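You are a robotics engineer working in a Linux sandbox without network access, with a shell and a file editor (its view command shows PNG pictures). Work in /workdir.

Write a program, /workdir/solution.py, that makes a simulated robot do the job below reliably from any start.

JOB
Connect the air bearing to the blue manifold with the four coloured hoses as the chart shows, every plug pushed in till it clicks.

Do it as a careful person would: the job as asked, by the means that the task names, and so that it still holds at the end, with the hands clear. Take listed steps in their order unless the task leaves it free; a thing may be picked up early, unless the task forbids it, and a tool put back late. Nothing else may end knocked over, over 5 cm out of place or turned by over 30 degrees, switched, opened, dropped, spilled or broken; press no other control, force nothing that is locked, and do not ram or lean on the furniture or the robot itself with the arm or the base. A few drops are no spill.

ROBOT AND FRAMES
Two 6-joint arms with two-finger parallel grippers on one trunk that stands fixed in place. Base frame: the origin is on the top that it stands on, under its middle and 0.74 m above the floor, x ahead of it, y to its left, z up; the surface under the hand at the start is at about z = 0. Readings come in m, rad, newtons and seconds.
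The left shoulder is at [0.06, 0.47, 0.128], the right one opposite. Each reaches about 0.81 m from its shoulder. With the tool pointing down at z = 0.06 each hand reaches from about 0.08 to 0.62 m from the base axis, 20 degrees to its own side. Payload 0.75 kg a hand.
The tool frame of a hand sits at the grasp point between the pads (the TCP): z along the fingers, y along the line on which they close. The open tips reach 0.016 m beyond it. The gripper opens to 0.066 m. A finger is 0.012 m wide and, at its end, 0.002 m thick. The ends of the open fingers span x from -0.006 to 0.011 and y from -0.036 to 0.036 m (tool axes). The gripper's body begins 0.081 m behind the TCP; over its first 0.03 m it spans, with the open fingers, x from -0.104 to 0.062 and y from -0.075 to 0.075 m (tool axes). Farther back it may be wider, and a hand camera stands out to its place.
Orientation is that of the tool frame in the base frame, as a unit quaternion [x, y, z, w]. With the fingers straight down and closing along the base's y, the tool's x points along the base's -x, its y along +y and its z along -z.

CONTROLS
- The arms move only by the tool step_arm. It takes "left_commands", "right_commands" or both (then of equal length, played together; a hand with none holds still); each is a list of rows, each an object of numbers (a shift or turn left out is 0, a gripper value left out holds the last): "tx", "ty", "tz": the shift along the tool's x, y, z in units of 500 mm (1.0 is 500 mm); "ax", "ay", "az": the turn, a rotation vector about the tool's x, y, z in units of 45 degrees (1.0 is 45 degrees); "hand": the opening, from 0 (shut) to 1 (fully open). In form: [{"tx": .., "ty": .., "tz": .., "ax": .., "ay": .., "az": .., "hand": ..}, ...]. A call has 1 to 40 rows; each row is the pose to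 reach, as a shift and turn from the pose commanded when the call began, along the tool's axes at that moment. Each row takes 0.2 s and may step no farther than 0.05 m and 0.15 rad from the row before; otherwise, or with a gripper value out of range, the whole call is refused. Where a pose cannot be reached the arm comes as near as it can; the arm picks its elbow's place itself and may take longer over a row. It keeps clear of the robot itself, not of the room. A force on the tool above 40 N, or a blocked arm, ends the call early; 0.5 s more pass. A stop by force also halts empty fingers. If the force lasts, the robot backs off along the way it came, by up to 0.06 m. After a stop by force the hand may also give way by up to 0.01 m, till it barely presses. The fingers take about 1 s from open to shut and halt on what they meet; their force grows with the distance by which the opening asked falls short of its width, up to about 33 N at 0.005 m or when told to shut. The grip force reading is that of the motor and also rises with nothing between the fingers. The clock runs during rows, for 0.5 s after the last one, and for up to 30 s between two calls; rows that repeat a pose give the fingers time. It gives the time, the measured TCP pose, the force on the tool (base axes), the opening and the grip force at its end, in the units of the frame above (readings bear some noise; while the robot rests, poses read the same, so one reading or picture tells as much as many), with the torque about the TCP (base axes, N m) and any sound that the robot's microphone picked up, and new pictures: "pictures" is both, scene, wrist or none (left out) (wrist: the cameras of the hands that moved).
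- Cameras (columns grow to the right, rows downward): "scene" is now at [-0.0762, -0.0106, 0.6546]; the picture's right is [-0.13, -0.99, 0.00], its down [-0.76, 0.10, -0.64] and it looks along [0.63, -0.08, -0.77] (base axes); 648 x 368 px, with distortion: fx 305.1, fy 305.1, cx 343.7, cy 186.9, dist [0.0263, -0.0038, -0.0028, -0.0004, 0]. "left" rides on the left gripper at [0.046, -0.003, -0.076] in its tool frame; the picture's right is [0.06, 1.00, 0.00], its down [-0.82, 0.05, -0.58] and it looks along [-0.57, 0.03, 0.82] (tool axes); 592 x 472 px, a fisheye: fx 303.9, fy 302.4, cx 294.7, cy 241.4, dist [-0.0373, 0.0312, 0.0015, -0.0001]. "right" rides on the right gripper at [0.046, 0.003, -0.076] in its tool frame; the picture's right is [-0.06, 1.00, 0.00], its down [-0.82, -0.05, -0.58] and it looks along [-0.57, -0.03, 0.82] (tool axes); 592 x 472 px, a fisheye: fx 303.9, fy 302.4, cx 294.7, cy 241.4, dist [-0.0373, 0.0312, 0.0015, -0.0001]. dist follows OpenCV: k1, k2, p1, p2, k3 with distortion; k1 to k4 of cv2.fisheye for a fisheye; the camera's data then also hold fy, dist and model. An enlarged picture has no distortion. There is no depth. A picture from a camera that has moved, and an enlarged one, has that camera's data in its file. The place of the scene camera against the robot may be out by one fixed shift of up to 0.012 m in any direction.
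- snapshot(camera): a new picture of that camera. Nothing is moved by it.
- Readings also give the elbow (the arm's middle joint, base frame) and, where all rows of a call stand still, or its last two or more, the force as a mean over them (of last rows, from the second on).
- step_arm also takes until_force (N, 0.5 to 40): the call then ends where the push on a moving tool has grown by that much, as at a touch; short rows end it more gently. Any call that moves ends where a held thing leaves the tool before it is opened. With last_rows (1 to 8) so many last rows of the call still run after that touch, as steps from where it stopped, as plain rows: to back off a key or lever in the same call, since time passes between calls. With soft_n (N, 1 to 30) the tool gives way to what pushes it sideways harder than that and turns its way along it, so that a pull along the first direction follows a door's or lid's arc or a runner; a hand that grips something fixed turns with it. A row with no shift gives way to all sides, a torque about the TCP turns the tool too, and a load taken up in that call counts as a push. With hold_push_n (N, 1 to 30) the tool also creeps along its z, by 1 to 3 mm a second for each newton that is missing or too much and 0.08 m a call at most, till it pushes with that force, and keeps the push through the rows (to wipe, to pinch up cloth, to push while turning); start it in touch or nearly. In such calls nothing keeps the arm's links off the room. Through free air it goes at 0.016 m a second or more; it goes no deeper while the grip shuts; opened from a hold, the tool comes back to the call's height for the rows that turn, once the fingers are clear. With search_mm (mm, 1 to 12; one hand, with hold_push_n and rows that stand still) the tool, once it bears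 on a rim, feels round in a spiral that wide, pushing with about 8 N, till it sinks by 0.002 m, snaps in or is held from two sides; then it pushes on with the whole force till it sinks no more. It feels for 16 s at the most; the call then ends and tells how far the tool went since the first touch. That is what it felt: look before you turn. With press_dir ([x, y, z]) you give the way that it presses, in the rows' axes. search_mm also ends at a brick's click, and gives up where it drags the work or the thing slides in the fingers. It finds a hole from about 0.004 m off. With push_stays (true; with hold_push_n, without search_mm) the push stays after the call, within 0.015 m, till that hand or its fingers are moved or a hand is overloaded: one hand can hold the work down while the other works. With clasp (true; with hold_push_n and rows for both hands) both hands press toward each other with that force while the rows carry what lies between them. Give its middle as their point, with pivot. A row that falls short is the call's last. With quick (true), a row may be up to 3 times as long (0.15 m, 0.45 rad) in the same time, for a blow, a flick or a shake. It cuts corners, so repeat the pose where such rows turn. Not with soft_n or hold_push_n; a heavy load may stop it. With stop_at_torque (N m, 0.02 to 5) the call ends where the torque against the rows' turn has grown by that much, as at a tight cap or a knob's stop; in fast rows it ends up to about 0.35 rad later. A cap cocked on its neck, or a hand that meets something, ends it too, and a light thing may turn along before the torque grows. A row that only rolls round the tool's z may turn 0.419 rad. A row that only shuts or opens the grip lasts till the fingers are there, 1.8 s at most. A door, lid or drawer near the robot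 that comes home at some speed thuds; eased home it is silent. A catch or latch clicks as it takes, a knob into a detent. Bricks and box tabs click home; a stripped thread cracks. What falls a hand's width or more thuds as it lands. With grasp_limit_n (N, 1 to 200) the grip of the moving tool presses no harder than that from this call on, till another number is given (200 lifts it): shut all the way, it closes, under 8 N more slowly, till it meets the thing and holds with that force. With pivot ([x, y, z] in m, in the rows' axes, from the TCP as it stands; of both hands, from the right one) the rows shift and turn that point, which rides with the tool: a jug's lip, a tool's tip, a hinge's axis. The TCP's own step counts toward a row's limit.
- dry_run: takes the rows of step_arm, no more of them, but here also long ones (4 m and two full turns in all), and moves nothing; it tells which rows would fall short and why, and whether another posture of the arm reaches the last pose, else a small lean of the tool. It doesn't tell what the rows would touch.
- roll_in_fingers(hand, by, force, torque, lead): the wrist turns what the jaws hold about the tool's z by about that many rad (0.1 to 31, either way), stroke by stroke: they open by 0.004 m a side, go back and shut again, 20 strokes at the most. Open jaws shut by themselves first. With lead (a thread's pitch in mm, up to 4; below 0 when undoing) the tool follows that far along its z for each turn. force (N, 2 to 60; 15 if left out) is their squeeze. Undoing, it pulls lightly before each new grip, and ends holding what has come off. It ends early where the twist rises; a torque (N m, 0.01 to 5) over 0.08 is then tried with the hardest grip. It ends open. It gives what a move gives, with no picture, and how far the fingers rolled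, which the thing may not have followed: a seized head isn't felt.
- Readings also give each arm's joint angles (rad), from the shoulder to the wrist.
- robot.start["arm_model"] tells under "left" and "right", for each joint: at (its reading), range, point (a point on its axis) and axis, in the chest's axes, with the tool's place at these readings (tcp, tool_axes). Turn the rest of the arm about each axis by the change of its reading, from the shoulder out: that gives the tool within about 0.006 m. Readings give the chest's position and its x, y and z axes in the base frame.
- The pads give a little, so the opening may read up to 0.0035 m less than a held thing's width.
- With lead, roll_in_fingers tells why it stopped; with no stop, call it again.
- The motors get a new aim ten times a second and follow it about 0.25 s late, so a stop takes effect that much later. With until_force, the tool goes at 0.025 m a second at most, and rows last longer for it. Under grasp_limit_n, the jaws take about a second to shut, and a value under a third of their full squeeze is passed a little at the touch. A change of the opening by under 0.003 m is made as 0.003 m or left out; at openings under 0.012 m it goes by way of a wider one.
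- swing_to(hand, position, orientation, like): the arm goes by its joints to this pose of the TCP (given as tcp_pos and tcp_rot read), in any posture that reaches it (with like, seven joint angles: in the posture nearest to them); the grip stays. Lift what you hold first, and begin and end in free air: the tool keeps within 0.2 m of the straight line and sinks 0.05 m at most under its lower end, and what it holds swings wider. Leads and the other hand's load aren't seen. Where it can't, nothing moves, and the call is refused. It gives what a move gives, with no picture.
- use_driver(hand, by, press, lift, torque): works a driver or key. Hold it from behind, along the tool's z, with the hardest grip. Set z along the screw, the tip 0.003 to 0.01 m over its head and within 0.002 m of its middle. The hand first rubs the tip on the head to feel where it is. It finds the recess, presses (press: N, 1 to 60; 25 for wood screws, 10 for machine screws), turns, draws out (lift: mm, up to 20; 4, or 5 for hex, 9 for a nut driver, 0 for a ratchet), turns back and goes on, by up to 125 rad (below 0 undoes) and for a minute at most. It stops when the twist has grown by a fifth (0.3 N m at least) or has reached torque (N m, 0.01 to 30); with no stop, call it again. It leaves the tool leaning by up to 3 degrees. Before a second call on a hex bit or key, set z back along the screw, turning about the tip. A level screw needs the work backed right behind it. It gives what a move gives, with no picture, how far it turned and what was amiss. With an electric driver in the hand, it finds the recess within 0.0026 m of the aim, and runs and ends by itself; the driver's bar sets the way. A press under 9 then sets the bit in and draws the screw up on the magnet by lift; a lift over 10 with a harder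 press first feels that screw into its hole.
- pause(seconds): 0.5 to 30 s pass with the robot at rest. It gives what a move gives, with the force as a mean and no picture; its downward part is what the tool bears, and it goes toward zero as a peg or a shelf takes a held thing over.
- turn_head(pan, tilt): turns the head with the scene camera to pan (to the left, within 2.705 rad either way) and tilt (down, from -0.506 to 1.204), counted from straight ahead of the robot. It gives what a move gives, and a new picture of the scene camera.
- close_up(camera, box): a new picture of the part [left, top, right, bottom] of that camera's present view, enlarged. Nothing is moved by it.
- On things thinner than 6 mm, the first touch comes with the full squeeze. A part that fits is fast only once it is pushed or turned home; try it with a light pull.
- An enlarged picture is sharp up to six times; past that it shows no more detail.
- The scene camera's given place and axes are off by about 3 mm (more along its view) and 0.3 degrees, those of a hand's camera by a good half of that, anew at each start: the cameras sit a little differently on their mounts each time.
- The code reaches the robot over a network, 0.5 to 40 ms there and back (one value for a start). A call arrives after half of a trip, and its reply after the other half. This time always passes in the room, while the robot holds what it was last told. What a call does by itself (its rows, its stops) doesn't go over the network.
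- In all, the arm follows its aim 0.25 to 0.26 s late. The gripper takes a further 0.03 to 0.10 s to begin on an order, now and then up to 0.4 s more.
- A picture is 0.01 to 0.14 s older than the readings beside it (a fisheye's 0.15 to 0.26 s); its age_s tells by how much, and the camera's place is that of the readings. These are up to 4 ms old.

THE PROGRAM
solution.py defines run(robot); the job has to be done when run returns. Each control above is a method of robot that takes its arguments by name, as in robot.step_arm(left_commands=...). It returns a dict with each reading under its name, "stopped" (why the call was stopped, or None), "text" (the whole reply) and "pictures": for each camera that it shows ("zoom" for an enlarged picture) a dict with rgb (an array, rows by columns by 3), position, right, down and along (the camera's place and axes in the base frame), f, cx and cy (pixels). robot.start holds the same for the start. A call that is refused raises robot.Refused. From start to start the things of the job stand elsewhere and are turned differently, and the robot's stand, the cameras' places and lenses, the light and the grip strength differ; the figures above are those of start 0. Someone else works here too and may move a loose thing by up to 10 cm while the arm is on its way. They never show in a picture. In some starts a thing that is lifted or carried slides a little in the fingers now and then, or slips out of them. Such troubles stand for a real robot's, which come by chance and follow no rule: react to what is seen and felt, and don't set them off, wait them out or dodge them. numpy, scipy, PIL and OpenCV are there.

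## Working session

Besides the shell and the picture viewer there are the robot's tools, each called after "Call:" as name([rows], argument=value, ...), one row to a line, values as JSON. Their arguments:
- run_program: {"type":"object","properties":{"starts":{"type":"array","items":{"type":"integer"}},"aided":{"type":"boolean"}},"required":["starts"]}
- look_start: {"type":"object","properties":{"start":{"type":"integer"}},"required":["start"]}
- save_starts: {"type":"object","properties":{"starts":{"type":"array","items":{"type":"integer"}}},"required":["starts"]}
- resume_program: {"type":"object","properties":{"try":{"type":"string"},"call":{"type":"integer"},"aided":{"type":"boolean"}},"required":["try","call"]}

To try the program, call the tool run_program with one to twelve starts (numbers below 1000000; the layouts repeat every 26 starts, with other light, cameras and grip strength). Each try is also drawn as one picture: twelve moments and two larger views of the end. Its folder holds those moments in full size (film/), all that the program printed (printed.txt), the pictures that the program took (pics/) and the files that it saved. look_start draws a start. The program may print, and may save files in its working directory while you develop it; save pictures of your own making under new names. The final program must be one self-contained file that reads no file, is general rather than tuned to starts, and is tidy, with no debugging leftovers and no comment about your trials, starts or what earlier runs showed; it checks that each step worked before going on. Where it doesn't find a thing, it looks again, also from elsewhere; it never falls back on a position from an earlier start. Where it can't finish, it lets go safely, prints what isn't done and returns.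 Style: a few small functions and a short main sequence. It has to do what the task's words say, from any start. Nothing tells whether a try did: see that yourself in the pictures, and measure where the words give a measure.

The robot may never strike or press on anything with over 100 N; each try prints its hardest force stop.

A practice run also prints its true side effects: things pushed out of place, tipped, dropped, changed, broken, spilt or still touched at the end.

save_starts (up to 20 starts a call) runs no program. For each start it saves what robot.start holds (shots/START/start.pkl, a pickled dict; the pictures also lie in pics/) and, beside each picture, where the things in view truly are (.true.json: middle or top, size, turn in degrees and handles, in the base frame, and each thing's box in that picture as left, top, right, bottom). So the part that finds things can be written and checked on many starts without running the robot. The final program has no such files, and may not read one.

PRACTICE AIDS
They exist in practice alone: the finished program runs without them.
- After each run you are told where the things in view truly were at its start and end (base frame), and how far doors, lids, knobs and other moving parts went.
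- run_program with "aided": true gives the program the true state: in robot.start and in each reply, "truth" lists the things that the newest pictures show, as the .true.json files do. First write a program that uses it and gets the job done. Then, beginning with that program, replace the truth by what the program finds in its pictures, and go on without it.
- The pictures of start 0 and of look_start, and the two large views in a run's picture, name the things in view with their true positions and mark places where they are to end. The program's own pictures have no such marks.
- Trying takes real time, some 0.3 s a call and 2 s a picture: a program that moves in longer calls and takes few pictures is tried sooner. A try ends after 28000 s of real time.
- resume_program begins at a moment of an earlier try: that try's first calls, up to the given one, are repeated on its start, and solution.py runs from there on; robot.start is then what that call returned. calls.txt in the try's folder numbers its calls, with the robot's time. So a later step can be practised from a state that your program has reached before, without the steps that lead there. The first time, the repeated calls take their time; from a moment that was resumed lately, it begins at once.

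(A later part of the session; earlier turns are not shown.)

Call:
run_program(starts=[2600,2601,2608,2618,2617,2612,2602,2624,2603,2604,2605,2609])

```text
start 2600: the program ran to its end; ended at 646 s after 629 calls; force stops 0; side effects: none; picture: runs/050_start2600/film.png
truly, at the start (base frame, m): blue test hose middle [0.381, 0.255, 0.006]; blue hose plug middle [0.427, 0.172, 0.008], turned 36.0 degrees; blue hose plug middle [0.459, 0.204, 0.008], turned 37.0 degrees; yellow test hose middle [0.245, -0.347, 0.004]; yellow hose plug middle [0.189, -0.268, 0.008], turned -167.0 degrees; yellow hose plug middle [0.251, -0.25, 0.008], turned 20.0 degrees; red test hose middle [0.312, 0.272, 0.006]; red hose plug middle [0.251, 0.196, 0.008], turned 161.0 degrees; red hose plug middle [0.317, 0.174, 0.008], turned 164.0 degrees; green test hose middle [0.389, -0.305, 0.004]; green hose plug middle [0.372, -0.21, 0.008], turned 161.0 degrees; green hose plug middle [0.435, -0.22, 0.008], turned 163.0 degrees; hose chart middle [0.617, -0.01, 0.133], turned -88.0 degrees
truly, at the end (base frame, m): blue test hose middle [0.342, 0.026, 0.072]; blue hose plug middle [0.341, -0.036, 0.046], turned -145.0 degrees; blue hose plug middle [0.383, 0.085, 0.046], turned 160.0 degrees; yellow test hose middle [0.307, 0.023, 0.131]; yellow hose plug middle [0.257, -0.035, 0.046], turned 10.0 degrees; yellow hose plug middle [0.341, 0.085, 0.046], turned 17.0 degrees; red test hose middle [0.309, 0.014, 0.112]; red hose plug middle [0.383, -0.035, 0.046], turned 16.0 degrees; red hose plug middle [0.299, 0.085, 0.046], turned 16.0 degrees; green test hose middle [0.268, 0.022, 0.133]; green hose plug middle [0.257, 0.085, 0.046], turned 160.0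 degrees; green hose plug middle [0.299, -0.035, 0.046], turned 166.0 degrees
t=304 Trying again: the blue plug is not where it was expected.
t=334 Trying again: the blue plug is not where it was expected.
t=646 All four hoses are connected.

start 2601: the program ran to its end; ended at 594 s after 601 calls; force stops 0; side effects: none; picture: runs/050_start2601/film.png
truly, at the start (base frame, m): blue test hose middle [0.467, 0.248, 0.004]; blue hose plug middle [0.402, 0.181, 0.008], turned 146.0 degrees; blue hose plug middle [0.457, 0.15, 0.008], turned 150.0 degrees; yellow test hose middle [0.288, -0.359, 0.004]; yellow hose plug middle [0.292, -0.263, 0.008], turned 155.0 degrees; yellow hose plug middle [0.351, -0.286, 0.008], turned -17.0 degrees; red test hose middle [0.151, 0.172, 0.004]; red hose plug middle [0.15, 0.076, 0.008], turned 19.0 degrees; red hose plug middle [0.21, 0.096, 0.008], turned -163.0 degrees; green test hose middle [0.476, -0.361, 0.004]; green hose plug middle [0.45, -0.268, 0.008], turned 172.0 degrees; green hose plug middle [0.514, -0.273, 0.008], turned 169.0 degrees; hose chart middle [0.635, 0.073, 0.133], turned -80.0 degrees
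truly, at the end (base frame, m): blue test hose middle [0.419, 0.024, 0.133]; blue hose plug middle [0.433, 0.085, 0.046], turned 171.0 degrees; blue hose plug middle [0.391, -0.035, 0.046], turned 162.0 degrees; yellow test hose middle [0.353, 0.027, 0.131]; yellow hose plug middle [0.307, -0.035, 0.046], turned 15.0 degrees; yellow hose plug middle [0.391, 0.085, 0.046], turned 38.0 degrees; red test hose middle [0.38, 0.023, 0.131]; red hose plug middle [0.433, -0.035, 0.046], turned 13.0 degrees; red hose plug middle [0.349, 0.085, 0.046], turned 28.0 degrees; green test hose middle [0.335, 0.024, 0.133]; green hose plug middle [0.349, -0.035, 0.046], turned 10.0 degrees; green hose plug middle [0.307, 0.085, 0.046], turned 5.0 degrees
t=594 All four hoses are connected.

start 2608: the program ran to its end; ended at 780 s after 826 calls; force stops 0; side effects: none; picture: runs/050_start2608/film.png
truly, at the start (base frame, m): blue test hose middle [0.369, 0.256, 0.004]; blue hose plug middle [0.3, 0.188, 0.008], turned 142.0 degrees; blue hose plug middle [0.358, 0.16, 0.008], turned 153.0 degrees; yellow test hose middle [0.115, -0.3, 0.004]; yellow hose plug middle [0.081, -0.21, 0.008], turned 178.0 degrees; yellow hose plug middle [0.144, -0.208, 0.008], turned 6.0 degrees; red test hose middle [0.22, 0.053, 0.027]; red hose plug middle [0.128, 0.029, 0.008], turned -37.0 degrees; red hose plug middle [0.18, -0.013, 0.008], turned -28.0 degrees; green test hose middle [0.349, -0.361, 0.004]; green hose plug middle [0.32, -0.268, 0.008], turned 174.0 degrees; green hose plug middle [0.384, -0.27, 0.008], turned 171.0 degrees; hose chart middle [0.529, -0.03, 0.133], turned -92.0 degrees
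truly, at the end (base frame, m): blue test hose middle [0.309, -0.023, 0.133]; blue hose plug middle [0.291, -0.085, 0.046], turned -10.0 degrees; blue hose plug middle [0.333, 0.035, 0.046], turned 10.0 degrees; yellow test hose middle [0.257, -0.026, 0.131]; yellow hose plug middle [0.207, -0.085, 0.046], turned 22.0 degrees; yellow hose plug middle [0.291, 0.035, 0.046], turned 21.0 degrees; red test hose middle [0.265, -0.041, 0.079]; red hose plug middle [0.249, 0.035, 0.046], turned -162.0 degrees; red hose plug middle [0.333, -0.085, 0.046], turned 136.0 degrees; green test hose middle [0.22, -0.026, 0.134]; green hose plug middle [0.207, 0.035, 0.046], turned 146.0 degrees; green hose plug middle [0.249, -0.085, 0.047], turned 161.0 degrees
t=780 All four hoses are connected.

start 2618: the program ran to its end; ended at 597 s after 565 calls; force stops 0; side effects: none; picture: runs/050_start2618/film.png
truly, at the start (base frame, m): blue test hose middle [0.298, 0.245, 0.004]; blue hose plug middle [0.329, 0.15, 0.008], turned -145.0 degrees; blue hose plug middle [0.388, 0.203, 0.008], turned -136.0 degrees; yellow test hose middle [0.232, -0.392, 0.004]; yellow hose plug middle [0.187, -0.306, 0.008], turned -175.0 degrees; yellow hose plug middle [0.251, -0.297, 0.008], turned 12.0 degrees; red test hose middle [0.215, 0.306, 0.009]; red hose plug middle [0.193, 0.226, 0.01], turned -169.0 degrees; red hose plug middle [0.219, 0.217, 0.008], turned 177.0 degrees; green test hose middle [0.475, -0.33, 0.004]; green hose plug middle [0.437, -0.24, 0.008], turned 180.0 degrees; green hose plug middle [0.501, -0.236, 0.008], turned 176.0 degrees; hose chart middle [0.586, 0.092, 0.133], turned -98.0 degrees
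truly, at the end (base frame, m): blue test hose middle [0.351, 0.026, 0.133]; blue hose plug middle [0.341, -0.035, 0.046], turned 21.0 degrees; blue hose plug middle [0.383, 0.085, 0.046], turned 11.0 degrees; yellow test hose middle [0.306, 0.024, 0.131]; yellow hose plug middle [0.257, -0.035, 0.046], turned 10.0 degrees; yellow hose plug middle [0.341, 0.085, 0.046], turned 22.0 degrees; red test hose middle [0.335, 0.021, 0.13]; red hose plug middle [0.299, 0.085, 0.046], turned -172.0 degrees; red hose plug middle [0.383, -0.035, 0.046], turned -155.0 degrees; green test hose middle [0.283, 0.023, 0.133]; green hose plug middle [0.299, -0.035, 0.046], turned 13.0 degrees; green hose plug middle [0.257, 0.085, 0.046], turned 14.0 degrees
t=35 Trying again: the red plug is not where it was expected.
t=64 Trying again: the red plug is not where it was expected.
t=596 All four hoses are connected.

start 2617: the program ran to its end; ended at 532 s after 537 calls; force stops 0; side effects: none; picture: runs/050_start2617/film.png
truly, at the start (base frame, m): blue test hose middle [0.387, 0.194, 0.004]; blue hose plug middle [0.319, 0.124, 0.008], turned 143.0 degrees; blue hose plug middle [0.377, 0.097, 0.008], turned 154.0 degrees; yellow test hose middle [0.051, -0.265, 0.004]; yellow hose plug middle [0.081, -0.174, 0.008], turned 139.0 degrees; yellow hose plug middle [0.132, -0.213, 0.008], turned -33.0 degrees; red test hose middle [0.103, 0.164, 0.004]; red hose plug middle [0.135, 0.073, 0.008], turned 39.0 degrees; red hose plug middle [0.185, 0.113, 0.008], turned -143.0 degrees; green test hose middle [0.31, -0.426, 0.004]; green hose plug middle [0.321, -0.329, 0.008], turned 151.0 degrees; green hose plug middle [0.378, -0.357, 0.008],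 turned 147.0 degrees
truly, at the end (base frame, m): blue test hose middle [0.319, -0.028, 0.133]; blue hose plug middle [0.333, 0.035, 0.046], turned 164.0 degrees; blue hose plug middle [0.291, -0.085, 0.046], turned 159.0 degrees; yellow test hose middle [0.254, -0.022, 0.131]; yellow hose plug middle [0.207, -0.085, 0.046], turned 12.0 degrees; yellow hose plug middle [0.291, 0.035, 0.046], turned 14.0 degrees; red test hose middle [0.299, -0.024, 0.131]; red hose plug middle [0.249, 0.035, 0.046], turned 163.0 degrees; red hose plug middle [0.333, -0.085, 0.046], turned 164.0 degrees; green test hose middle [0.234, -0.025, 0.134]; green hose plug middle [0.249, -0.085, 0.046], turned 18.0 degrees; green hose plug middle [0.207, 0.035, 0.046], turned 21.0 degrees
t=532 All four hoses are connected.

start 2612: the program ran to its end; ended at 582 s after 578 calls; force stops 0; side effects: none; picture: runs/050_start2612/film.png
truly, at the start (base frame, m): blue test hose middle [0.331, 0.223, 0.004]; blue hose plug middle [0.323, 0.127, 0.008], turned -178.0 degrees; blue hose plug middle [0.385, 0.143, 0.008], turned -166.0 degrees; yellow test hose middle [0.15, -0.289, 0.004]; yellow hose plug middle [0.075, -0.228, 0.008], turned -152.0 degrees; yellow hose plug middle [0.129, -0.194, 0.008], turned 36.0 degrees; red test hose middle [0.234, 0.224, 0.004]; red hose plug middle [0.16, 0.163, 0.008], turned -31.0 degrees; red hose plug middle [0.214, 0.13, 0.008], turned 147.0 degrees; green test hose middle [0.302, -0.401, 0.004]; green hose plug middle [0.315, -0.305, 0.008], turned 149.0 degrees; green hose plug middle [0.372, -0.334, 0.008], turned 146.0 degrees; hose chart middle [0.544, -0.062, 0.133], turned -95.0 degrees
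truly, at the end (base frame, m): blue test hose middle [0.318, -0.027, 0.133]; blue hose plug middle [0.333, 0.035, 0.046], turned 170.0 degrees; blue hose plug middle [0.291, -0.085, 0.046], turned 156.0 degrees; yellow test hose middle [0.244, -0.022, 0.131]; yellow hose plug middle [0.291, 0.035, 0.046], turned 177.0 degrees; yellow hose plug middle [0.207, -0.085, 0.046], turned 172.0 degrees; red test hose middle [0.3, -0.024, 0.131]; red hose plug middle [0.249, 0.035, 0.046], turned 172.0 degrees; red hose plug middle [0.333, -0.085, 0.046], turned 167.0 degrees; green test hose middle [0.237, -0.023, 0.133]; green hose plug middle [0.249, -0.085, 0.046], turned 24.0 degrees; green hose plug middle [0.207, 0.035, 0.046], turned 20.0 degrees
t=582 All four hoses are connected.

start 2602: the program ran to its end; ended at 582 s after 589 calls; force stops 0; side effects: none; picture: runs/050_start2602/film.png
truly, at the start (base frame, m): blue test hose middle [0.482, 0.216, 0.004]; blue hose plug middle [0.439, 0.129, 0.008], turned 160.0 degrees; blue hose plug middle [0.503, 0.121, 0.008], turned 172.0 degrees; yellow test hose middle [0.29, -0.441, 0.004]; yellow hose plug middle [0.221, -0.373, 0.008], turned -157.0 degrees; yellow hose plug middle [0.279, -0.345, 0.008], turned 30.0 degrees; red test hose middle [0.25, 0.221, 0.004]; red hose plug middle [0.234, 0.125, 0.008], turned 10.0 degrees; red hose plug middle [0.297, 0.136, 0.008], turned -172.0 degrees; green test hose middle [0.376, -0.436, 0.004]; green hose plug middle [0.352, -0.342, 0.008], turned 171.0 degrees; green hose plug middle [0.416, -0.347, 0.008], turned 168.0 degrees; hose chart middle [0.64, -0.221, 0.133], turned -89.0 degrees
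truly, at the end (base frame, m): blue test hose middle [0.415, -0.076, 0.134]; blue hose plug middle [0.433, -0.015, 0.046], turned 174.0 degrees; blue hose plug middle [0.391, -0.135, 0.046], turned 167.0 degrees; yellow test hose middle [0.357, -0.074, 0.131]; yellow hose plug middle [0.307, -0.135, 0.046], turned 15.0 degrees; yellow hose plug middle [0.391, -0.015, 0.046], turned 17.0 degrees; red test hose middle [0.396, -0.076, 0.131]; red hose plug middle [0.349, -0.015, 0.046], turned 174.0 degrees; red hose plug middle [0.433, -0.135, 0.046], turned 157.0 degrees; green test hose middle [0.313, -0.078, 0.132]; green hose plug middle [0.307, -0.015, 0.046], turned 173.0 degrees; green hose plug middle [0.349, -0.135, 0.046], turned 156.0 degrees
t=582 All four hoses are connected.

start 2624: the program ran to its end; ended at 579 s after 577 calls; force stops 0; side effects: none; picture: runs/050_start2624/film.png
truly, at the start (base frame, m): blue test hose middle [0.375, 0.138, 0.004]; blue hose plug middle [0.383, 0.042, 0.008], turned -169.0 degrees; blue hose plug middle [0.441, 0.067, 0.008], turned -158.0 degrees; yellow test hose middle [0.247, -0.472, 0.004]; yellow hose plug middle [0.196, -0.39, 0.008], turned -170.0 degrees; yellow hose plug middle [0.258, -0.376, 0.008], turned 17.0 degrees; red test hose middle [0.185, 0.134, 0.004]; red hose plug middle [0.18, 0.037, 0.008], turned 17.0 degrees; red hose plug middle [0.241, 0.055, 0.008], turned -165.0 degrees; green test hose middle [0.359, -0.458, 0.004]; green hose plug middle [0.345, -0.362, 0.008], turned 160.0 degrees; green hose plug middle [0.408, -0.374, 0.008], turned 162.0 degrees; hose chart middle [0.555, -0.204, 0.133], turned -87.0 degrees
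truly, at the end (base frame, m): blue test hose middle [0.318, -0.126, 0.133]; blue hose plug middle [0.333, -0.065, 0.046], turned 167.0 degrees; blue hose plug middle [0.291, -0.185, 0.046], turned 156.0 degrees; yellow test hose middle [0.241, -0.12, 0.131]; yellow hose plug middle [0.291, -0.065, 0.046], turned 158.0 degrees; yellow hose plug middle [0.207, -0.185, 0.046], turned 164.0 degrees; red test hose middle [0.3, -0.123, 0.131]; red hose plug middle [0.249, -0.065, 0.046], turned 167.0 degrees; red hose plug middle [0.333, -0.185, 0.046], turned 161.0 degrees; green test hose middle [0.233, -0.124, 0.134]; green hose plug middle [0.249, -0.185, 0.046], turned 18.0 degrees; green hose plug middle [0.207, -0.065, 0.046], turned 25.0 degrees; hose chart middle [0.555, -0.204, 0.133], turned -87.0 degrees
t=579 All four hoses are connected.

start 2603: the program ran to its end; ended at 540 s after 559 calls; force stops 0; side effects: none; picture: runs/050_start2603/film.png
truly, at the start (base frame, m): blue test hose middle [0.378, 0.299, 0.004]; blue hose plug middle [0.334, 0.213, 0.008], turned 160.0 degrees; blue hose plug middle [0.398, 0.204, 0.008], turned 171.0 degrees; yellow test hose middle [0.287, -0.353, 0.004]; yellow hose plug middle [0.256, -0.262, 0.008], turned 177.0 degrees; yellow hose plug middle [0.32, -0.262, 0.008], turned 4.0 degrees; red test hose middle [0.182, 0.305, 0.004]; red hose plug middle [0.203, 0.21, 0.008], turned 33.0 degrees; red hose plug middle [0.257, 0.244, 0.008], turned -150.0 degrees; green test hose middle [0.416, -0.349, 0.004]; green hose plug middle [0.367, -0.266, 0.008], turned -173.0 degrees; green hose plug middle [0.43, -0.254, 0.008], turned -176.0 degrees; hose chart middle [0.58, 0.006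, 0.133], turned -85.0 degrees
truly, at the end (base frame, m): blue test hose middle [0.365, 0.023, 0.134]; blue hose plug middle [0.383, 0.085, 0.046], turned 172.0 degrees; blue hose plug middle [0.341, -0.035, 0.046], turned 161.0 degrees; yellow test hose middle [0.305, 0.027, 0.131]; yellow hose plug middle [0.257, -0.035, 0.046], turned 11.0 degrees; yellow hose plug middle [0.341, 0.085, 0.046], turned 21.0 degrees; red test hose middle [0.345, 0.024, 0.131]; red hose plug middle [0.299, 0.085, 0.046], turned 171.0 degrees; red hose plug middle [0.383, -0.035, 0.046], turned 157.0 degrees; green test hose middle [0.268, 0.023, 0.133]; green hose plug middle [0.257, 0.085, 0.046], turned 161.0 degrees; green hose plug middle [0.299, -0.035, 0.046], turned 162.0 degrees
t=540 All four hoses are connected.

start 2604: the program ran to its end; ended at 623 s after 638 calls; force stops 0; side effects: none; picture: runs/050_start2604/film.png
truly, at the start (base frame, m): blue test hose middle [0.457, 0.324, 0.004]; blue hose plug middle [0.436, 0.23, 0.008], turned 174.0 degrees; blue hose plug middle [0.5, 0.237, 0.008], turned -175.0 degrees; yellow test hose middle [0.278, -0.213, 0.004]; yellow hose plug middle [0.199, -0.157, 0.008], turned -148.0 degrees; yellow hose plug middle [0.25, -0.12, 0.008], turned 8.0 degrees; red test hose middle [0.234, 0.327, 0.004]; red hose plug middle [0.161, 0.265, 0.008], turned -30.0 degrees; red hose plug middle [0.216, 0.232, 0.008], turned 148.0 degrees; green test hose middle [0.499, -0.292, 0.004]; green hose plug middle [0.424, -0.231, 0.008], turned -152.0 degrees; green hose plug middle [0.478, -0.198, 0.008], turned -155.0 degrees; hose chart middle [0.65, 0.021, 0.133], turned -86.0 degrees
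truly, at the end (base frame, m): blue test hose middle [0.419, 0.07, 0.133]; blue hose plug middle [0.433, 0.135, 0.046], turned 167.0 degrees; blue hose plug middle [0.391, 0.015, 0.046], turned 158.0 degrees; yellow test hose middle [0.358, 0.075, 0.131]; yellow hose plug middle [0.307, 0.015, 0.046], turned 15.0 degrees; yellow hose plug middle [0.391, 0.135, 0.046], turned 16.0 degrees; red test hose middle [0.395, 0.073, 0.131]; red hose plug middle [0.349, 0.135, 0.046], turned 167.0 degrees; red hose plug middle [0.433, 0.015, 0.046], turned 161.0 degrees; green test hose middle [0.315, 0.072, 0.132]; green hose plug middle [0.307, 0.135, 0.046], turned 164.0 degrees; green hose plug middle [0.349, 0.015, 0.046], turned 155.0 degrees
t=623 All four hoses are connected.

start 2605: the program ran to its end; ended at 564 s after 559 calls; force stops 0; side effects: none; picture: runs/050_start2605/film.png
truly, at the start (base frame, m): blue test hose middle [0.416, 0.281, 0.004]; blue hose plug middle [0.361, 0.2, 0.008], turned 153.0 degrees; blue hose plug middle [0.423, 0.184, 0.008], turned 164.0 degrees; yellow test hose middle [0.21, -0.396, 0.004]; yellow hose plug middle [0.162, -0.312, 0.008], turned -172.0 degrees; yellow hose plug middle [0.224, -0.3, 0.008], turned 11.0 degrees; red test hose middle [0.145, 0.292, 0.004]; red hose plug middle [0.09, 0.213, 0.008], turned -15.0 degrees; red hose plug middle [0.152, 0.196, 0.008], turned 163.0 degrees; green test hose middle [0.272, -0.318, 0.004]; green hose plug middle [0.287, -0.22, 0.008], turned 144.0 degrees; green hose plug middle [0.34, -0.255, 0.008], turned 140.0 degrees; hose chart middle [0.522, -0.088, 0.133], turned -93.0 degrees
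truly, at the end (base frame, m): blue test hose middle [0.319, 0.021, 0.133]; blue hose plug middle [0.333, 0.085, 0.046], turned 173.0 degrees; blue hose plug middle [0.291, -0.035, 0.046], turned 160.0 degrees; yellow test hose middle [0.259, 0.023, 0.131]; yellow hose plug middle [0.207, -0.035, 0.046], turned 11.0 degrees; yellow hose plug middle [0.291, 0.085, 0.046], turned 17.0 degrees; red test hose middle [0.287, 0.022, 0.131]; red hose plug middle [0.333, -0.035, 0.046], turned 24.0 degrees; red hose plug middle [0.249, 0.085, 0.046], turned 16.0 degrees; green test hose middle [0.218, 0.018, 0.132]; green hose plug middle [0.207, 0.085, 0.046], turned 156.0 degrees; green hose plug middle [0.249, -0.035, 0.046], turned 165.0 degrees
t=564 All four hoses are connected.

start 2609: the program ran to its end; ended at 561 s after 558 calls; force stops 0; side effects: none; picture: runs/050_start2609/film.png
truly, at the start (base frame, m): blue test hose middle [0.399, 0.328, 0.004]; blue hose plug middle [0.365, 0.238, 0.008], turned 166.0 degrees; blue hose plug middle [0.429, 0.236, 0.008], turned 177.0 degrees; yellow test hose middle [0.189, -0.297, 0.004]; yellow hose plug middle [0.154, -0.208, 0.008], turned 179.0 degrees; yellow hose plug middle [0.218, -0.205, 0.008], turned 17.0 degrees; red test hose middle [0.165, 0.306, 0.004]; red hose plug middle [0.158, 0.21, 0.008], turned 16.0 degrees; red hose plug middle [0.22, 0.226, 0.008], turned -166.0 degrees; green test hose middle [0.263, -0.335, 0.004]; green hose plug middle [0.284, -0.24, 0.008], turned 144.0 degrees; green hose plug middle [0.338, -0.274, 0.008], turned 142.0 degrees; hose chart middle [0.587, -0.017, 0.133], turned -87.0 degrees
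truly, at the end (base frame, m): blue test hose middle [0.368, 0.023, 0.134]; blue hose plug middle [0.383, 0.085, 0.046], turned 166.0 degrees; blue hose plug middle [0.341, -0.035, 0.046], turned 159.0 degrees; yellow test hose middle [0.307, 0.026, 0.13]; yellow hose plug middle [0.257, -0.035, 0.046], turned 19.0 degrees; yellow hose plug middle [0.341, 0.085, 0.046], turned 17.0 degrees; red test hose middle [0.35, 0.026, 0.13]; red hose plug middle [0.299, 0.085, 0.046], turned 157.0 degrees; red hose plug middle [0.383, -0.035, 0.046], turned 162.0 degrees; green test hose middle [0.284, 0.025, 0.134]; green hose plug middle [0.299, -0.035, 0.046], turned 20.0 degrees; green hose plug middle [0.257, 0.085, 0.046], turned 20.0 degrees
t=561 All four hoses are connected.
```

```bash
cd /workdir; for d in runs/050_start*; do echo $d snaps $(grep -c snap $d/log.txt) pops $(grep -c "pop" $d/log.txt) thud $(grep -c thud $d/log.txt); done; grep -h ">>" runs/050_start*/log.txt | sed 's/[0-9.]\+/N/g' | sort | uniq -c | sort -rn | head -20; python3 plog.py 050_start2608 green red | cut -c1-900
```

```text
runs/050_start2600 snaps 8 pops 0 thud 0
runs/050_start2601 snaps 8 pops 0 thud 0
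runs/050_start2602 snaps 8 pops 0 thud 0
runs/050_start2603 snaps 8 pops 0 thud 0
runs/050_start2604 snaps 8 pops 0 thud 0
runs/050_start2605 snaps 8 pops 0 thud 0
runs/050_start2608 snaps 8 pops 0 thud 0
runs/050_start2609 snaps 8 pops 0 thud 0
runs/050_start2612 snaps 7 pops 0 thud 0
runs/050_start2617 snaps 8 pops 0 thud 0
runs/050_start2618 snaps 8 pops 0 thud 0
runs/050_start2624 snaps 8 pops 0 thud 0
     95    >> step_arm ['heard: snap']

===== red t=
 held: l[L86 a-2 r-1 z12 NO] l[L89 a-2 r-0 z10 NO] r[L51 a9 r1 z11 NO] r[L51 a8 r0 z10] l[L46 a9 r6 z6] r[L50 a8 r0 z9] LOCl[-14,-5,-4] LOCr[-18,-1,-9]
 l t=70.3 E(-1,-4,45): (-5,8,9|-1,1|5,8) (2,1,4|-0,1|5,7) (1,-1,4|-0,0|5,7) (1,-3,5|0,-0|5,7) (1,-1,2|0,0|4,8) (0,1,1|0,0|4,8) (-0,1,-0|0,2|5,4) (-0,-0,-3|0,0|4,4) F7 (0,-1,-3|-0,-0|5,4) F8 (0,-1,-5|-0,-0|4,4) F10 (0,-1,-6|-0,-0|4,5) F9 (0,-1,-9|-0,-1|3,8)
 r t=91.2 E(0,3,52): (-5,-6,9|-0,-2|7,-22) (0,1,5|-0,-0|7,-19) (2,3,5|0,1|7,-18) (2,2,4|-0,-0|6,-19) (-1,-1,-0|-0,-0|6,-19) (-2,-3,-1|-0,-3|6,-19) (-1,-2,-0|-1,-1|7,-19) (1,-0,2|-1,-1|6,-20) (1,0,2|-1,-1|6,-19) (1,2,2|-0,-1|6,-19) (0,2,0|-0,-0|6,-19) (-1,1,-1|-0,1|6,-19) (-1,-2,-2|-0,-1|6,-19) (-1,-2,-1|-1,-1|7,-20) (-1,-2,1|-1,-1|6,-19) (0,-1,3|-1,-1|5,-20) (0,1,4|-1,-1|7,-19) (2,4,7|1,-0|8,-18) (2,0,4|0,1|7,-18) (1,-1,2|-0,1|6,-18) (1,-0,2|0,1|6,-17) (-1,1,-1|0,1|7,-18) (-1,1,-1|0,1|6,-18) (-1,1,-1|0,-1|6,-17) F9 (0,2,-1|-0,1|6,-17) F1 (-0,-1,-3|-0,-3|6,-18) F1 (1,-1,-2|0,-1|6,-17) F-3 (1,-2,-2|-0,-2|6,-18) F-2 (4,-1,2|0,0|6,-16) F-6 (1,-3,1|-1,-1|5,-17) F-6 (2,-1,5|-0,0|7,-16) (-4,-2,13|-0,0|7,-17) (0,1,6|-0,1|7,-17) (3,0,5|0,-0|7,-17) (3,2,5|0,0|7,-17) (-0,-0,2|0,-0|6,-16) (-0,0,-1|0,0|6,-16) (0,-1,-3|0,-2|5,-17) F7 (0,-1,-4|0,-1|5,-16) F9 (0,-1,-5|0,-0|5,-16) F7 (0,-2,-8|0,-0|5,-17)
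 l t=161.8 E(-1,-4,44): (0,-1,-11|-0,-0|5,2) F12 (0,-1,-11|-1,-0|4,6) F13 (0,-1,-11|-1,1|4,4) F17 (0,-0,-11|-1,1|5,8) F18 (-0,-0,-12|-1,1|3,6) SNAP F17 F3 F3 F0 LOCr[-17,0,-8]
 r t=179.0 E(0,3,48): (0,1,-8|2,-2|0,-24)
t=179.0 p88  regrip right
 r t=179.0 E(0,3,47): (0,2,-8|2,-1|6,-22) F-0 (-0,1,-5|0,-3|6,-22) F4 (-0,1,-4|0,-4|7,-20) (-0,-1,-3|-0,-5|6,-20) F3 (-1,-2,-2|0,-4|7,-19) F0 (-1,-2,-0|0,-0|6,-17) F-4 (-2,-3,0|-1,-0|6,-17) F-5 (-2,-3,0|-0,-1|6,-17) F-7 (-1,-1,4|-0,0|6,-17) (-2,-5,11|-0,-1|8,-18) (1,0,4|-0,0|7,-17) (2,1,4|-0,-1|6,-17) (2,2,4|0,0|8,-17) (-1,-0,1|0,-0|6,-16) (-0,0,-1|0,0|6,-16) (0,-1,-3|0,-2|6,-16) F6 (-0,-1,-4|0,0|6,-15) F9 (0,-1,-5|1,-0|5,-15) F9 (0,-1,-6|0,-0|5,-15) F8 (0,-3,-9|0,-2|4,-16) (0,-3,-9|0,-3|5,-16) F12 (0,-2,-9|1,1|4,-23) F15 (0,-1,-9|0,2|4,-22) F17 (0,-0,-10|-0,2|4,-20) SNAP F15 F4
t=224.5 p113  unseated []
t=224.5 p115  search [([0.09, -0.21, 0.008], 90), ([0.154, -0.21, 0.008], 96)]
===== green t=641.0
 held: r[L85 a1 r1 z12 NO] l[L47 a8 r6 z5] r[L89 a1 r1 z11 NO] l[L47 a9 r6 z5] l[L47 a9 r5 z4] r[L44 a7 r-5 z6] LOCl[-14,-5,-3] LOCr[-15,-4,-10]
 l t=713.8 E(-1,-4,47): (-2,3,11|-1,0|6,7) (0,-1,7|-0,0|6,5) (1,-2,5|0,-0|4,4) (1,-3,4|0,-0|5,3) (-1,1,1|0,0|5,5) (-1,1,-2|-0,-2|4,16) (-0,-0,-3|-0,-1|5,1) F6 (-0,-0,-5|-0,-1|6,1) F8 (0,-0,-6|-0,-1|6,1) F7 (0,-1,-10|0,-1|6,3)
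 r t=734.1 E(0,3,43): (-2,-7,10|-1,1|4,-49) (-0,0,6|-0,1|4,-60) (-0,-0,2|-0,-5|6,-22) (1,0,0|-0,-5|7,-17) (2,2,-1|-0,-4|7,-17) (1,1,-1|-0,-6|5,-16) (0,0,-3|-0,-4|7,-16) F3 (0,1,-5|0,-0|6,-10) F6 (0,2,-5|0,1|7,-14) F6 (-0,1,-6|-0,-0|6,-13) F10 (-0,2,-6|-0,-0|6,-12) F8 (0,1,-9|1,-0|5,-12)
 l t=750.4 E(-0,-5,45): (0,-1,-10|-0,-1|5,2) F9 (0,-1,-11|0,-0|4,-1) F15 (0,-2,-11|-0,-2|4,9) F16 (-0,-0,-12|-1,1|5,-2) F19 (0,-1,-12|-1,0|4,-1) F18 (0,-1,-12|0,0|5,-1) SNAP F16 F4 F-3
 r t=762.5 E(0,3,41): (0,1,-10|0,1|4,-9) F10 (0,1,-11|1,1|4,-8) F15 (0,1,-12|-0,0|4,-6) F20 (0,1,-12|-0,-1|2,-0) F22 (0,1,-12|-0,-0|4,-3) SNAP F20 F0
t=776.2 p360  unseated []
t=776.2 p360 All four hoses are connected.
```

View /workdir/runs/050_start2600/film.png

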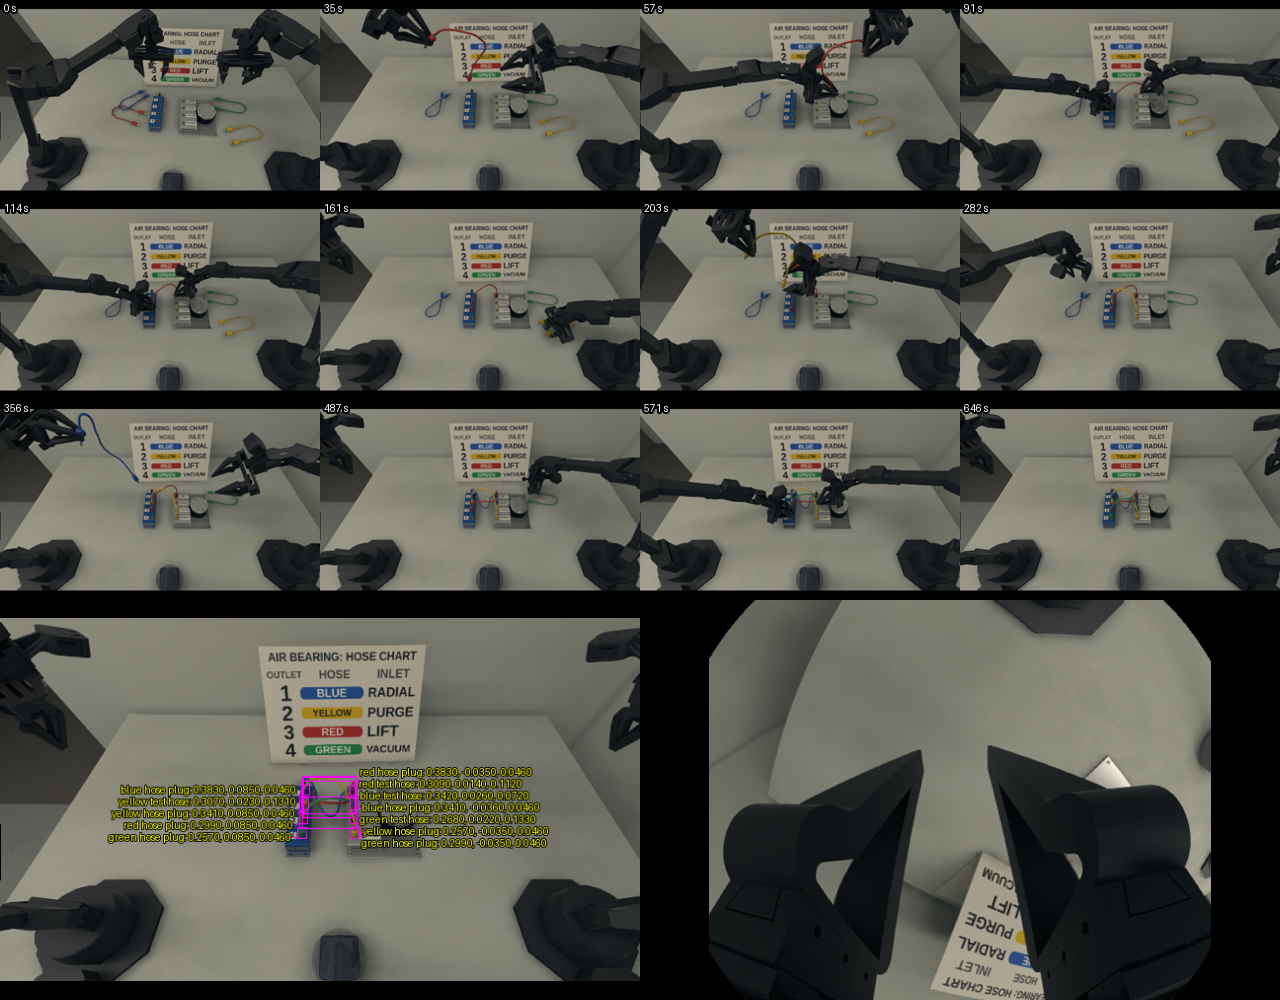

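```bash
cd /workdir && python3 plog.py 050_start2612 | cut -c1-700; grep -c snap runs/04[6-9]_start*/log.txt | grep -v ":8" 
```

```text
t= p3  unseated []
t= p5  search [([0.164, 0.166, 0.008], -120), ([0.22, 0.132, 0.008], -120)]
===== red t=
 held: l[L88 a0 r-1 z8 NO] l[L91 a1 r-1 z8 NO] r[L45 a10 r-2 z7] r[L45 a10 r-2 z7] l[L46 a8 r-5 z6] r[L44 a10 r-2 z7] LOCl[2,5,-1] LOCr[-6,1,-4]
 l t=68.7 E(1,-0,46): (-1,4,12|3,1|6,6) (0,-1,5|0,-0|5,6) (-0,-0,3|-0,0|5,6) (0,-0,1|0,1|4,5) (0,-2,-0|0,0|6,4) (1,-1,-1|0,-1|4,5) (0,0,-2|-0,-1|4,5) F-2 (0,0,-2|0,-1|4,5) F0 (-0,-0,-2|0,-2|5,5) F4 (-0,0,-2|0,-0|5,7) F5 (-0,-0,-3|0,-0|5,6) F7 (0,-1,-5|0,-0|4,2) F9 (0,-1,-6|-0,-1|5,2) F6 (-0,-0,-9|0,-2|4,4)
 r t=92.9 E(-0,5,45): (-3,-5,11|-2,-1|8,-20) (5,0,10|0,-0|8,-18) (0,1,4|0,0|8,-18) (-0,-1,0|-0,-1|7,-17) (-1,0,-2|-0,1|6,-16) F4 (-0,1,-4|-0,1|7,-17) F5 (-0,1,-5|0,1|6,-17) F6 (-0,1,-6|0,1|6,-17) F4 (0,1,-9|1,1|5,-20)
 l t=105.5 E(1,0,43): (-0,-0,-10|0,-1|3,6) F12 (-0,-0,-10|0,-1|4,4) F13 (0,-1,-11|0,-2|4,3) F15 (-0,-1,-12|0,0|4,5) F20 (0,-1,-12|0,1|4,3) F22 (0,-1,-12|-0,2|3,4) F23 (-0,-0,-12|-1,2|4,3) SNAP F20 F1
 r t=121.0 E(-0,5,40): (0,2,-10|0,2|6,-18) F9 (0,2,-10|0,1|5,-19) F14 (0,2,-10|-0,1|6,-18) F17 (0,1,-11|-0,-0|6,-19) F23 (0,1,-11|-1,-1|5,-19) F26 (0,1,-11|-1,-2|5,-17) F24 (0,1,-12|1,-1|5,-15) SNAP F23 F5 F-4
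t=142.2 p62  unseated []
t=142.2 p64  search [([0.134, -0.204, 0.008], 120), ([0.078, -0.238, 0.008], 120)]
===== yellow t=142.2
 held: r[L88 a2 r-0 z6 NO] l[L49 a6 r-5 z5 NO] r[L87 a3 r-0 z6 NO] l[L52 a6 r-1 z5 NO] l[L52 a5 r-2 z4 NO] r[L45 a9 r-2 z7] r[L45 a10 r-1 z7] l[L47 a10 r6 z7] r[L45 a9 r-1 z7] LOCl[2,5,-2] LOCr[-5,1,-3]
 l t=230.9 E(1,0,47): (-3,4,12|-1,1|6,6) (2,-0,6|-0,0|6,6) (2,-3,6|0,-0|7,5) (1,0,2|0,1|6,6) (-0,-0,0|0,0|6,7) (-0,-1,-3|0,-2|5,8) F4 (-0,-0,-4|0,-0|6,7) F8 (-0,-1,-5|-0,0|5,8) F10 (0,-1,-5|-0,-1|5,8) F6 (-0,-0,-10|-0,-1|4,6)
 r t=248.4 E(-1,5,45): (-2,-6,10|-1,-1|7,-17) (2,1,6|-0,-0|7,-12) (2,2,6|0,-0|8,-12) (0,-1,2|0,-1|7,-11) (-0,0,0|0,-0|6,-11) (-0,1,-2|0,1|7,-11) F4 (0,1,-4|0,2|6,-11) F3 (0,1,-6|-0,1|7,-14) F7 (0,1,-9|-0,0|5,-14)
 l t=259.7 E(1,-0,45): (-0,-0,-10|-1,-0|4,5) F9 (-0,-1,-10|-1,-1|4,5) F10 (-0,-0,-11|-1,1|5,5) F15 (-0,-0,-12|-0,1|4,6) SNAP F12 F5 F-0
 r t=269.1 E(-1,5,43): (0,1,-10|-0,-1|6,-15) F9 (0,1,-11|0,0|4,-14) F15 (0,1,-11|-0,1|5,-9) F18 (0,1,-11|-0,-0|4,-12) F22 (-0,1,-11|-0,1|5,-10) F27 (-0,1,-12|-0,-0|4,-12) F27 (0,1,-12|-0,-1|5,-11) F22 (0,0,-12|1,-1|5,-6) SNAP F23 F4 F-4
t=289.3 p125  unseated []
t=289.3 p127  search [([0.326, 0.128, 0.008], -66), ([0.39, 0.146, 0.008], -78)]
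===== blue t=289.3
 held: l[L88 a-1 r-1 z9 NO] l[L92 a-1 r-1 z8 NO] r[L46 a8 r2 z6] r[L46 a9 r1 z6] l[L43 a9 r-5 z8] r[L46 a9 r1 z6] LOCl[2,4,-2] LOCr[-5,1,-3]
 l t=359.9 E(1,-0,43): (0,3,12|2,1|5,5) (1,-0,6|1,-0|6,7) (-0,0,3|-0,0|4,4) (-0,-0,0|-0,0|6,4) (-0,-2,-1|-1,-0|4,4) (2,-1,-1|-0,-2|4,5) (1,-0,-2|-0,-2|5,4) (-0,-1,-2|-1,-3|5,5) F0 (-0,-0,-2|0,-0|6,0) F4 (-0,-1,-2|0,-0|7,-1) F5 (-0,-1,-3|0,-1|5,2) F4 (-0,-1,-4|0,0|4,5) F7 (-0,-1,-5|-0,0|5,5) F6 (-0,0,-8|-0,2|6,0)
 r t=384.7 E(-0,5,46): (-3,-6,10|0,-2|8,-17) (-0,0,6|0,-0|6,-12) (2,-0,3|0,-0|6,-13) (2,1,4|0,0|6,-14) (1,0,3|0,-0|7,-13) (-0,0,0|0,0|7,-12) (0,2,-2|0,2|5,-12) F5 (0,1,-4|-0,2|6,-13) F7 (0,2,-6|0,1|5,-15) F5 (0,2,-9|0,1|6,-15)
 l t=398.4 E(-0,1,43): (-0,0,-10|-0,1|5,12) F9 (-0,-0,-11|-1,1|5,6) F13 (-0,-1,-11|-0,-2|4,8) F16 (-0,-1,-11|0,1|4,2) F19 (-0,0,-12|0,5|4,-1) F17 (0,-1,-11|2,-2|4,6) F19 (0,-0,-11|1,-2|4,11) SNAP F17 F1
 r t=413.8 E(-0,5,43): (0,2,-9|-0,0|5,-15) F14 (0,1,-9|-0,-1|5,-16) F14 (0,1,-10|0,-0|5,-13) F16 (0,1,-11|0,-0|6,-11) F22 (0,2,-11|-0,0|4,-12) F22 (0,1,-12|-0,-0|4,-11) SNAP F22 F6 F-1
t=433.6 p184  unseated []
t=433.6 p186  search [([0.316, -0.316, 0.008], 60), ([0.374, -0.346, 0.008], 60)]
===== green t=433.6
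 held: r[L83 a3 r1 z11 NO] l[L46 a8 r-6 z6] r[L89 a3 r1 z10 NO] l[L47 a9 r-5 z6] l[L47 a9 r-5 z6] r[L44 a9 r1 z7] LOCl[2,5,-1] LOCr[-5,1,-3]
 l t=507.6 E(1,-0,47): (-2,5,12|2,1|6,4) (1,-2,7|0,-0|5,3) (1,-3,7|0,-0|7,3) (1,-1,3|0,-0|6,5) (-1,2,0|-0,1|5,4) (-1,2,-1|-0,-0|4,4) (-0,1,-0|-0,0|5,4) (1,-1,-2|1,-1|5,2) F3 (0,-1,-4|0,-1|5,4) F6 (0,-2,-4|0,-2|5,5) F5 (-0,-1,-5|0,0|5,6) F9 (0,-2,-5|0,1|4,3) F10 (0,-2,-6|0,1|5,3) F7 (-0,-0,-9|0,1|5,4)
 r t=535.4 E(-1,4,48): (-2,-8,9|-0,-2|3,-34) (2,1,7|1,-0|4,-29) (2,2,6|0,0|4,-28) (-0,0,3|-0,-0|4,-29) (-1,1,-1|-1,2|5,-29) (0,1,-3|0,0|6,-12) F6 (-0,1,-4|-0,0|5,-9) F7 (0,1,-5|-0,0|6,-10) F4 (0,1,-9|1,2|6,-18)
 l t=549.6 E(1,0,47): (-0,-1,-10|-0,-0|5,3) F10 (-0,-1,-11|-0,-2|4,8) F14 (0,-1,-12|0,-1|5,5) F18 (0,-1,-12|0,0|5,4) F12 LOCl[2,5,-2] (-0,0,-15|-0,3|0,1) F16 (0,1,-19|0,1|2,7) F2 (1,6,-16|1,8|3,9)
 r t=563.1 E(-0,5,43): (0,2,-10|1,3|4,-16) F9 (0,1,-10|-0,1|5,-5) F16 (0,1,-11|-0,-1|5,13) F18 (0,1,-12|-0,-2|4,35) SNAP F14 F3
t=578.1 p242  unseated []
t=578.1 p242 All four hoses are connected.
runs/048_start15/log.txt:6
runs/048_start25/log.txt:6
runs/049_start15/log.txt:10
runs/049_start18/log.txt:10
runs/049_start19/log.txt:10
runs/049_start24/log.txt:10
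runs/049_start26/log.txt:10
runs/049_start28/log.txt:10
runs/049_start30/log.txt:10
runs/049_start8/log.txt:10
```

```bash
cd /workdir && sed -n '/^t=549/,/^t=563/p' runs/050_start2612/log.txt | cut -c1-210; grep -n "55[0-9]\.\|56[0-3]\." runs/050_start2612/calls.txt | cut -c1-220 | head -30
```

```text
t=549.6 r [ 0.241 -0.083  0.067] err [ 0.4  0.3 -0.1] 0.5° F [-0.9, 1.7, 3.6] op 0.0147 q [ 1.26  0.5  -1.8 ]
    press right step 3 lead 4 F [-0.9  1.7  3.6]
pic 229 right
    look right off [ 0.2  1.4 -8.7] tilt [0.8 2.3] q [0.58] E [-1.8 -0.5  5.2] lean 44 p [6.7 0.3 7.3]
pic 230 left
    look left off [ -0.1  -0.6 -10. ] tilt [-0.3 -0.4] q [0.5] E [0.3 0.8 0. ] lean 47 p [6.2 1.5 6.2]
t=552.3 l [0.207 0.036 0.064] err [ 0.7 -0.1  3.1] 0.4° F [-1.3, 2.3, 10.1] op 0.0146 q [ 1.45  0.41 -1.84]
    press left step 4 lead 14 F [-1.3  2.3 10.1]
pic 231 left
    look left off [ -0.1  -0.8 -10.8] tilt [-0.3 -1.7] q [0.45] E [0.8 0.7 0.1] lean 46 p [5.7 1.4 6.3]
t=554.3 l [0.207 0.036 0.062] err [ 0.5 -0.4  2.8] 0.6° F [-1.8, 5.6, 14.1] op 0.0146 q [ 1.42  0.4  -1.8 ]
    press left step 4 lead 17 F [-1.8  5.6 14.1]
pic 232 left
    look left off [  0.   -1.4 -11.9] tilt [ 0.1 -1.3] q [0.48] E [ 0.5  0.7 -0.1] lean 46 p [5.7 1.4 6.2]
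t=556.2 l [0.207 0.035 0.062] err [ 0.5 -0.8  3.9] 0.7° F [-3.5, 5.8, 17.6] op 0.0146 q [ 1.4   0.4  -1.78]
    press left step 4 lead 21 F [-3.5  5.8 17.6]
pic 233 left
    look left off [  0.   -1.  -12.1] tilt [0.2 0. ] q [0.5] E [0.4 0.7 0.3] lean 47 p [5.6 1.3 6.5]
t=558.1 l [0.207 0.035 0.061] err [ 0.6 -1.9  2.4] 0.2° F [-0.7, 2.4, 12.0] op 0.0147 q [ 1.42  0.39 -1.81]
    press left step 4 lead 23 F [-0.7  2.4 12. ]
pic 234 left
pic 235 left
    locate left [ 2.  5. -2.]
    look left off [ -0.1   0.3 -14.9] tilt [-0.3  2.8] q [0.05] E [ 0.1  0.8 -0.1] lean 49 p [8.  1.7 7.7]
t=560.8 l [0.207 0.036 0.058] err [ 0.4 -2.6  1.3] 0.7° F [0.3, -5.2, 16.0] op 0.0146 q [ 1.59  0.4  -2.  ]
    press left step 4 lead 24 F [ 0.3 -5.2 16. ]
pic 236 left
    look left off [  0.3   1.3 -19.4] tilt [0.3 1.3] q [0.25] E [ 0.7  0.6 -0.1] lean 50 p [8.8 1.7 7.6]
t=563.1 l [0.207 0.037 0.058] err [ -1.3   5.  -14.7] 1.8° F [2.7, -8.3, 1.5] op 0.0146 q [ 1.47  0.4  -1.86]
549:549 550.4 s close_up
550:550 552.3 s step_arm
551:551 552.3 s close_up
552:552 554.3 s step_arm
553:553 554.3 s close_up
554:554 556.2 s step_arm
555:555 556.2 s close_up
556:556 558.1 s step_arm
557:557 558.1 s close_up
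558:558 558.3 s snapshot
559:559 560.8 s step_arm
560:560 560.8 s close_up
561:561 563.1 s step_arm
562:562 563.1 s close_up
```

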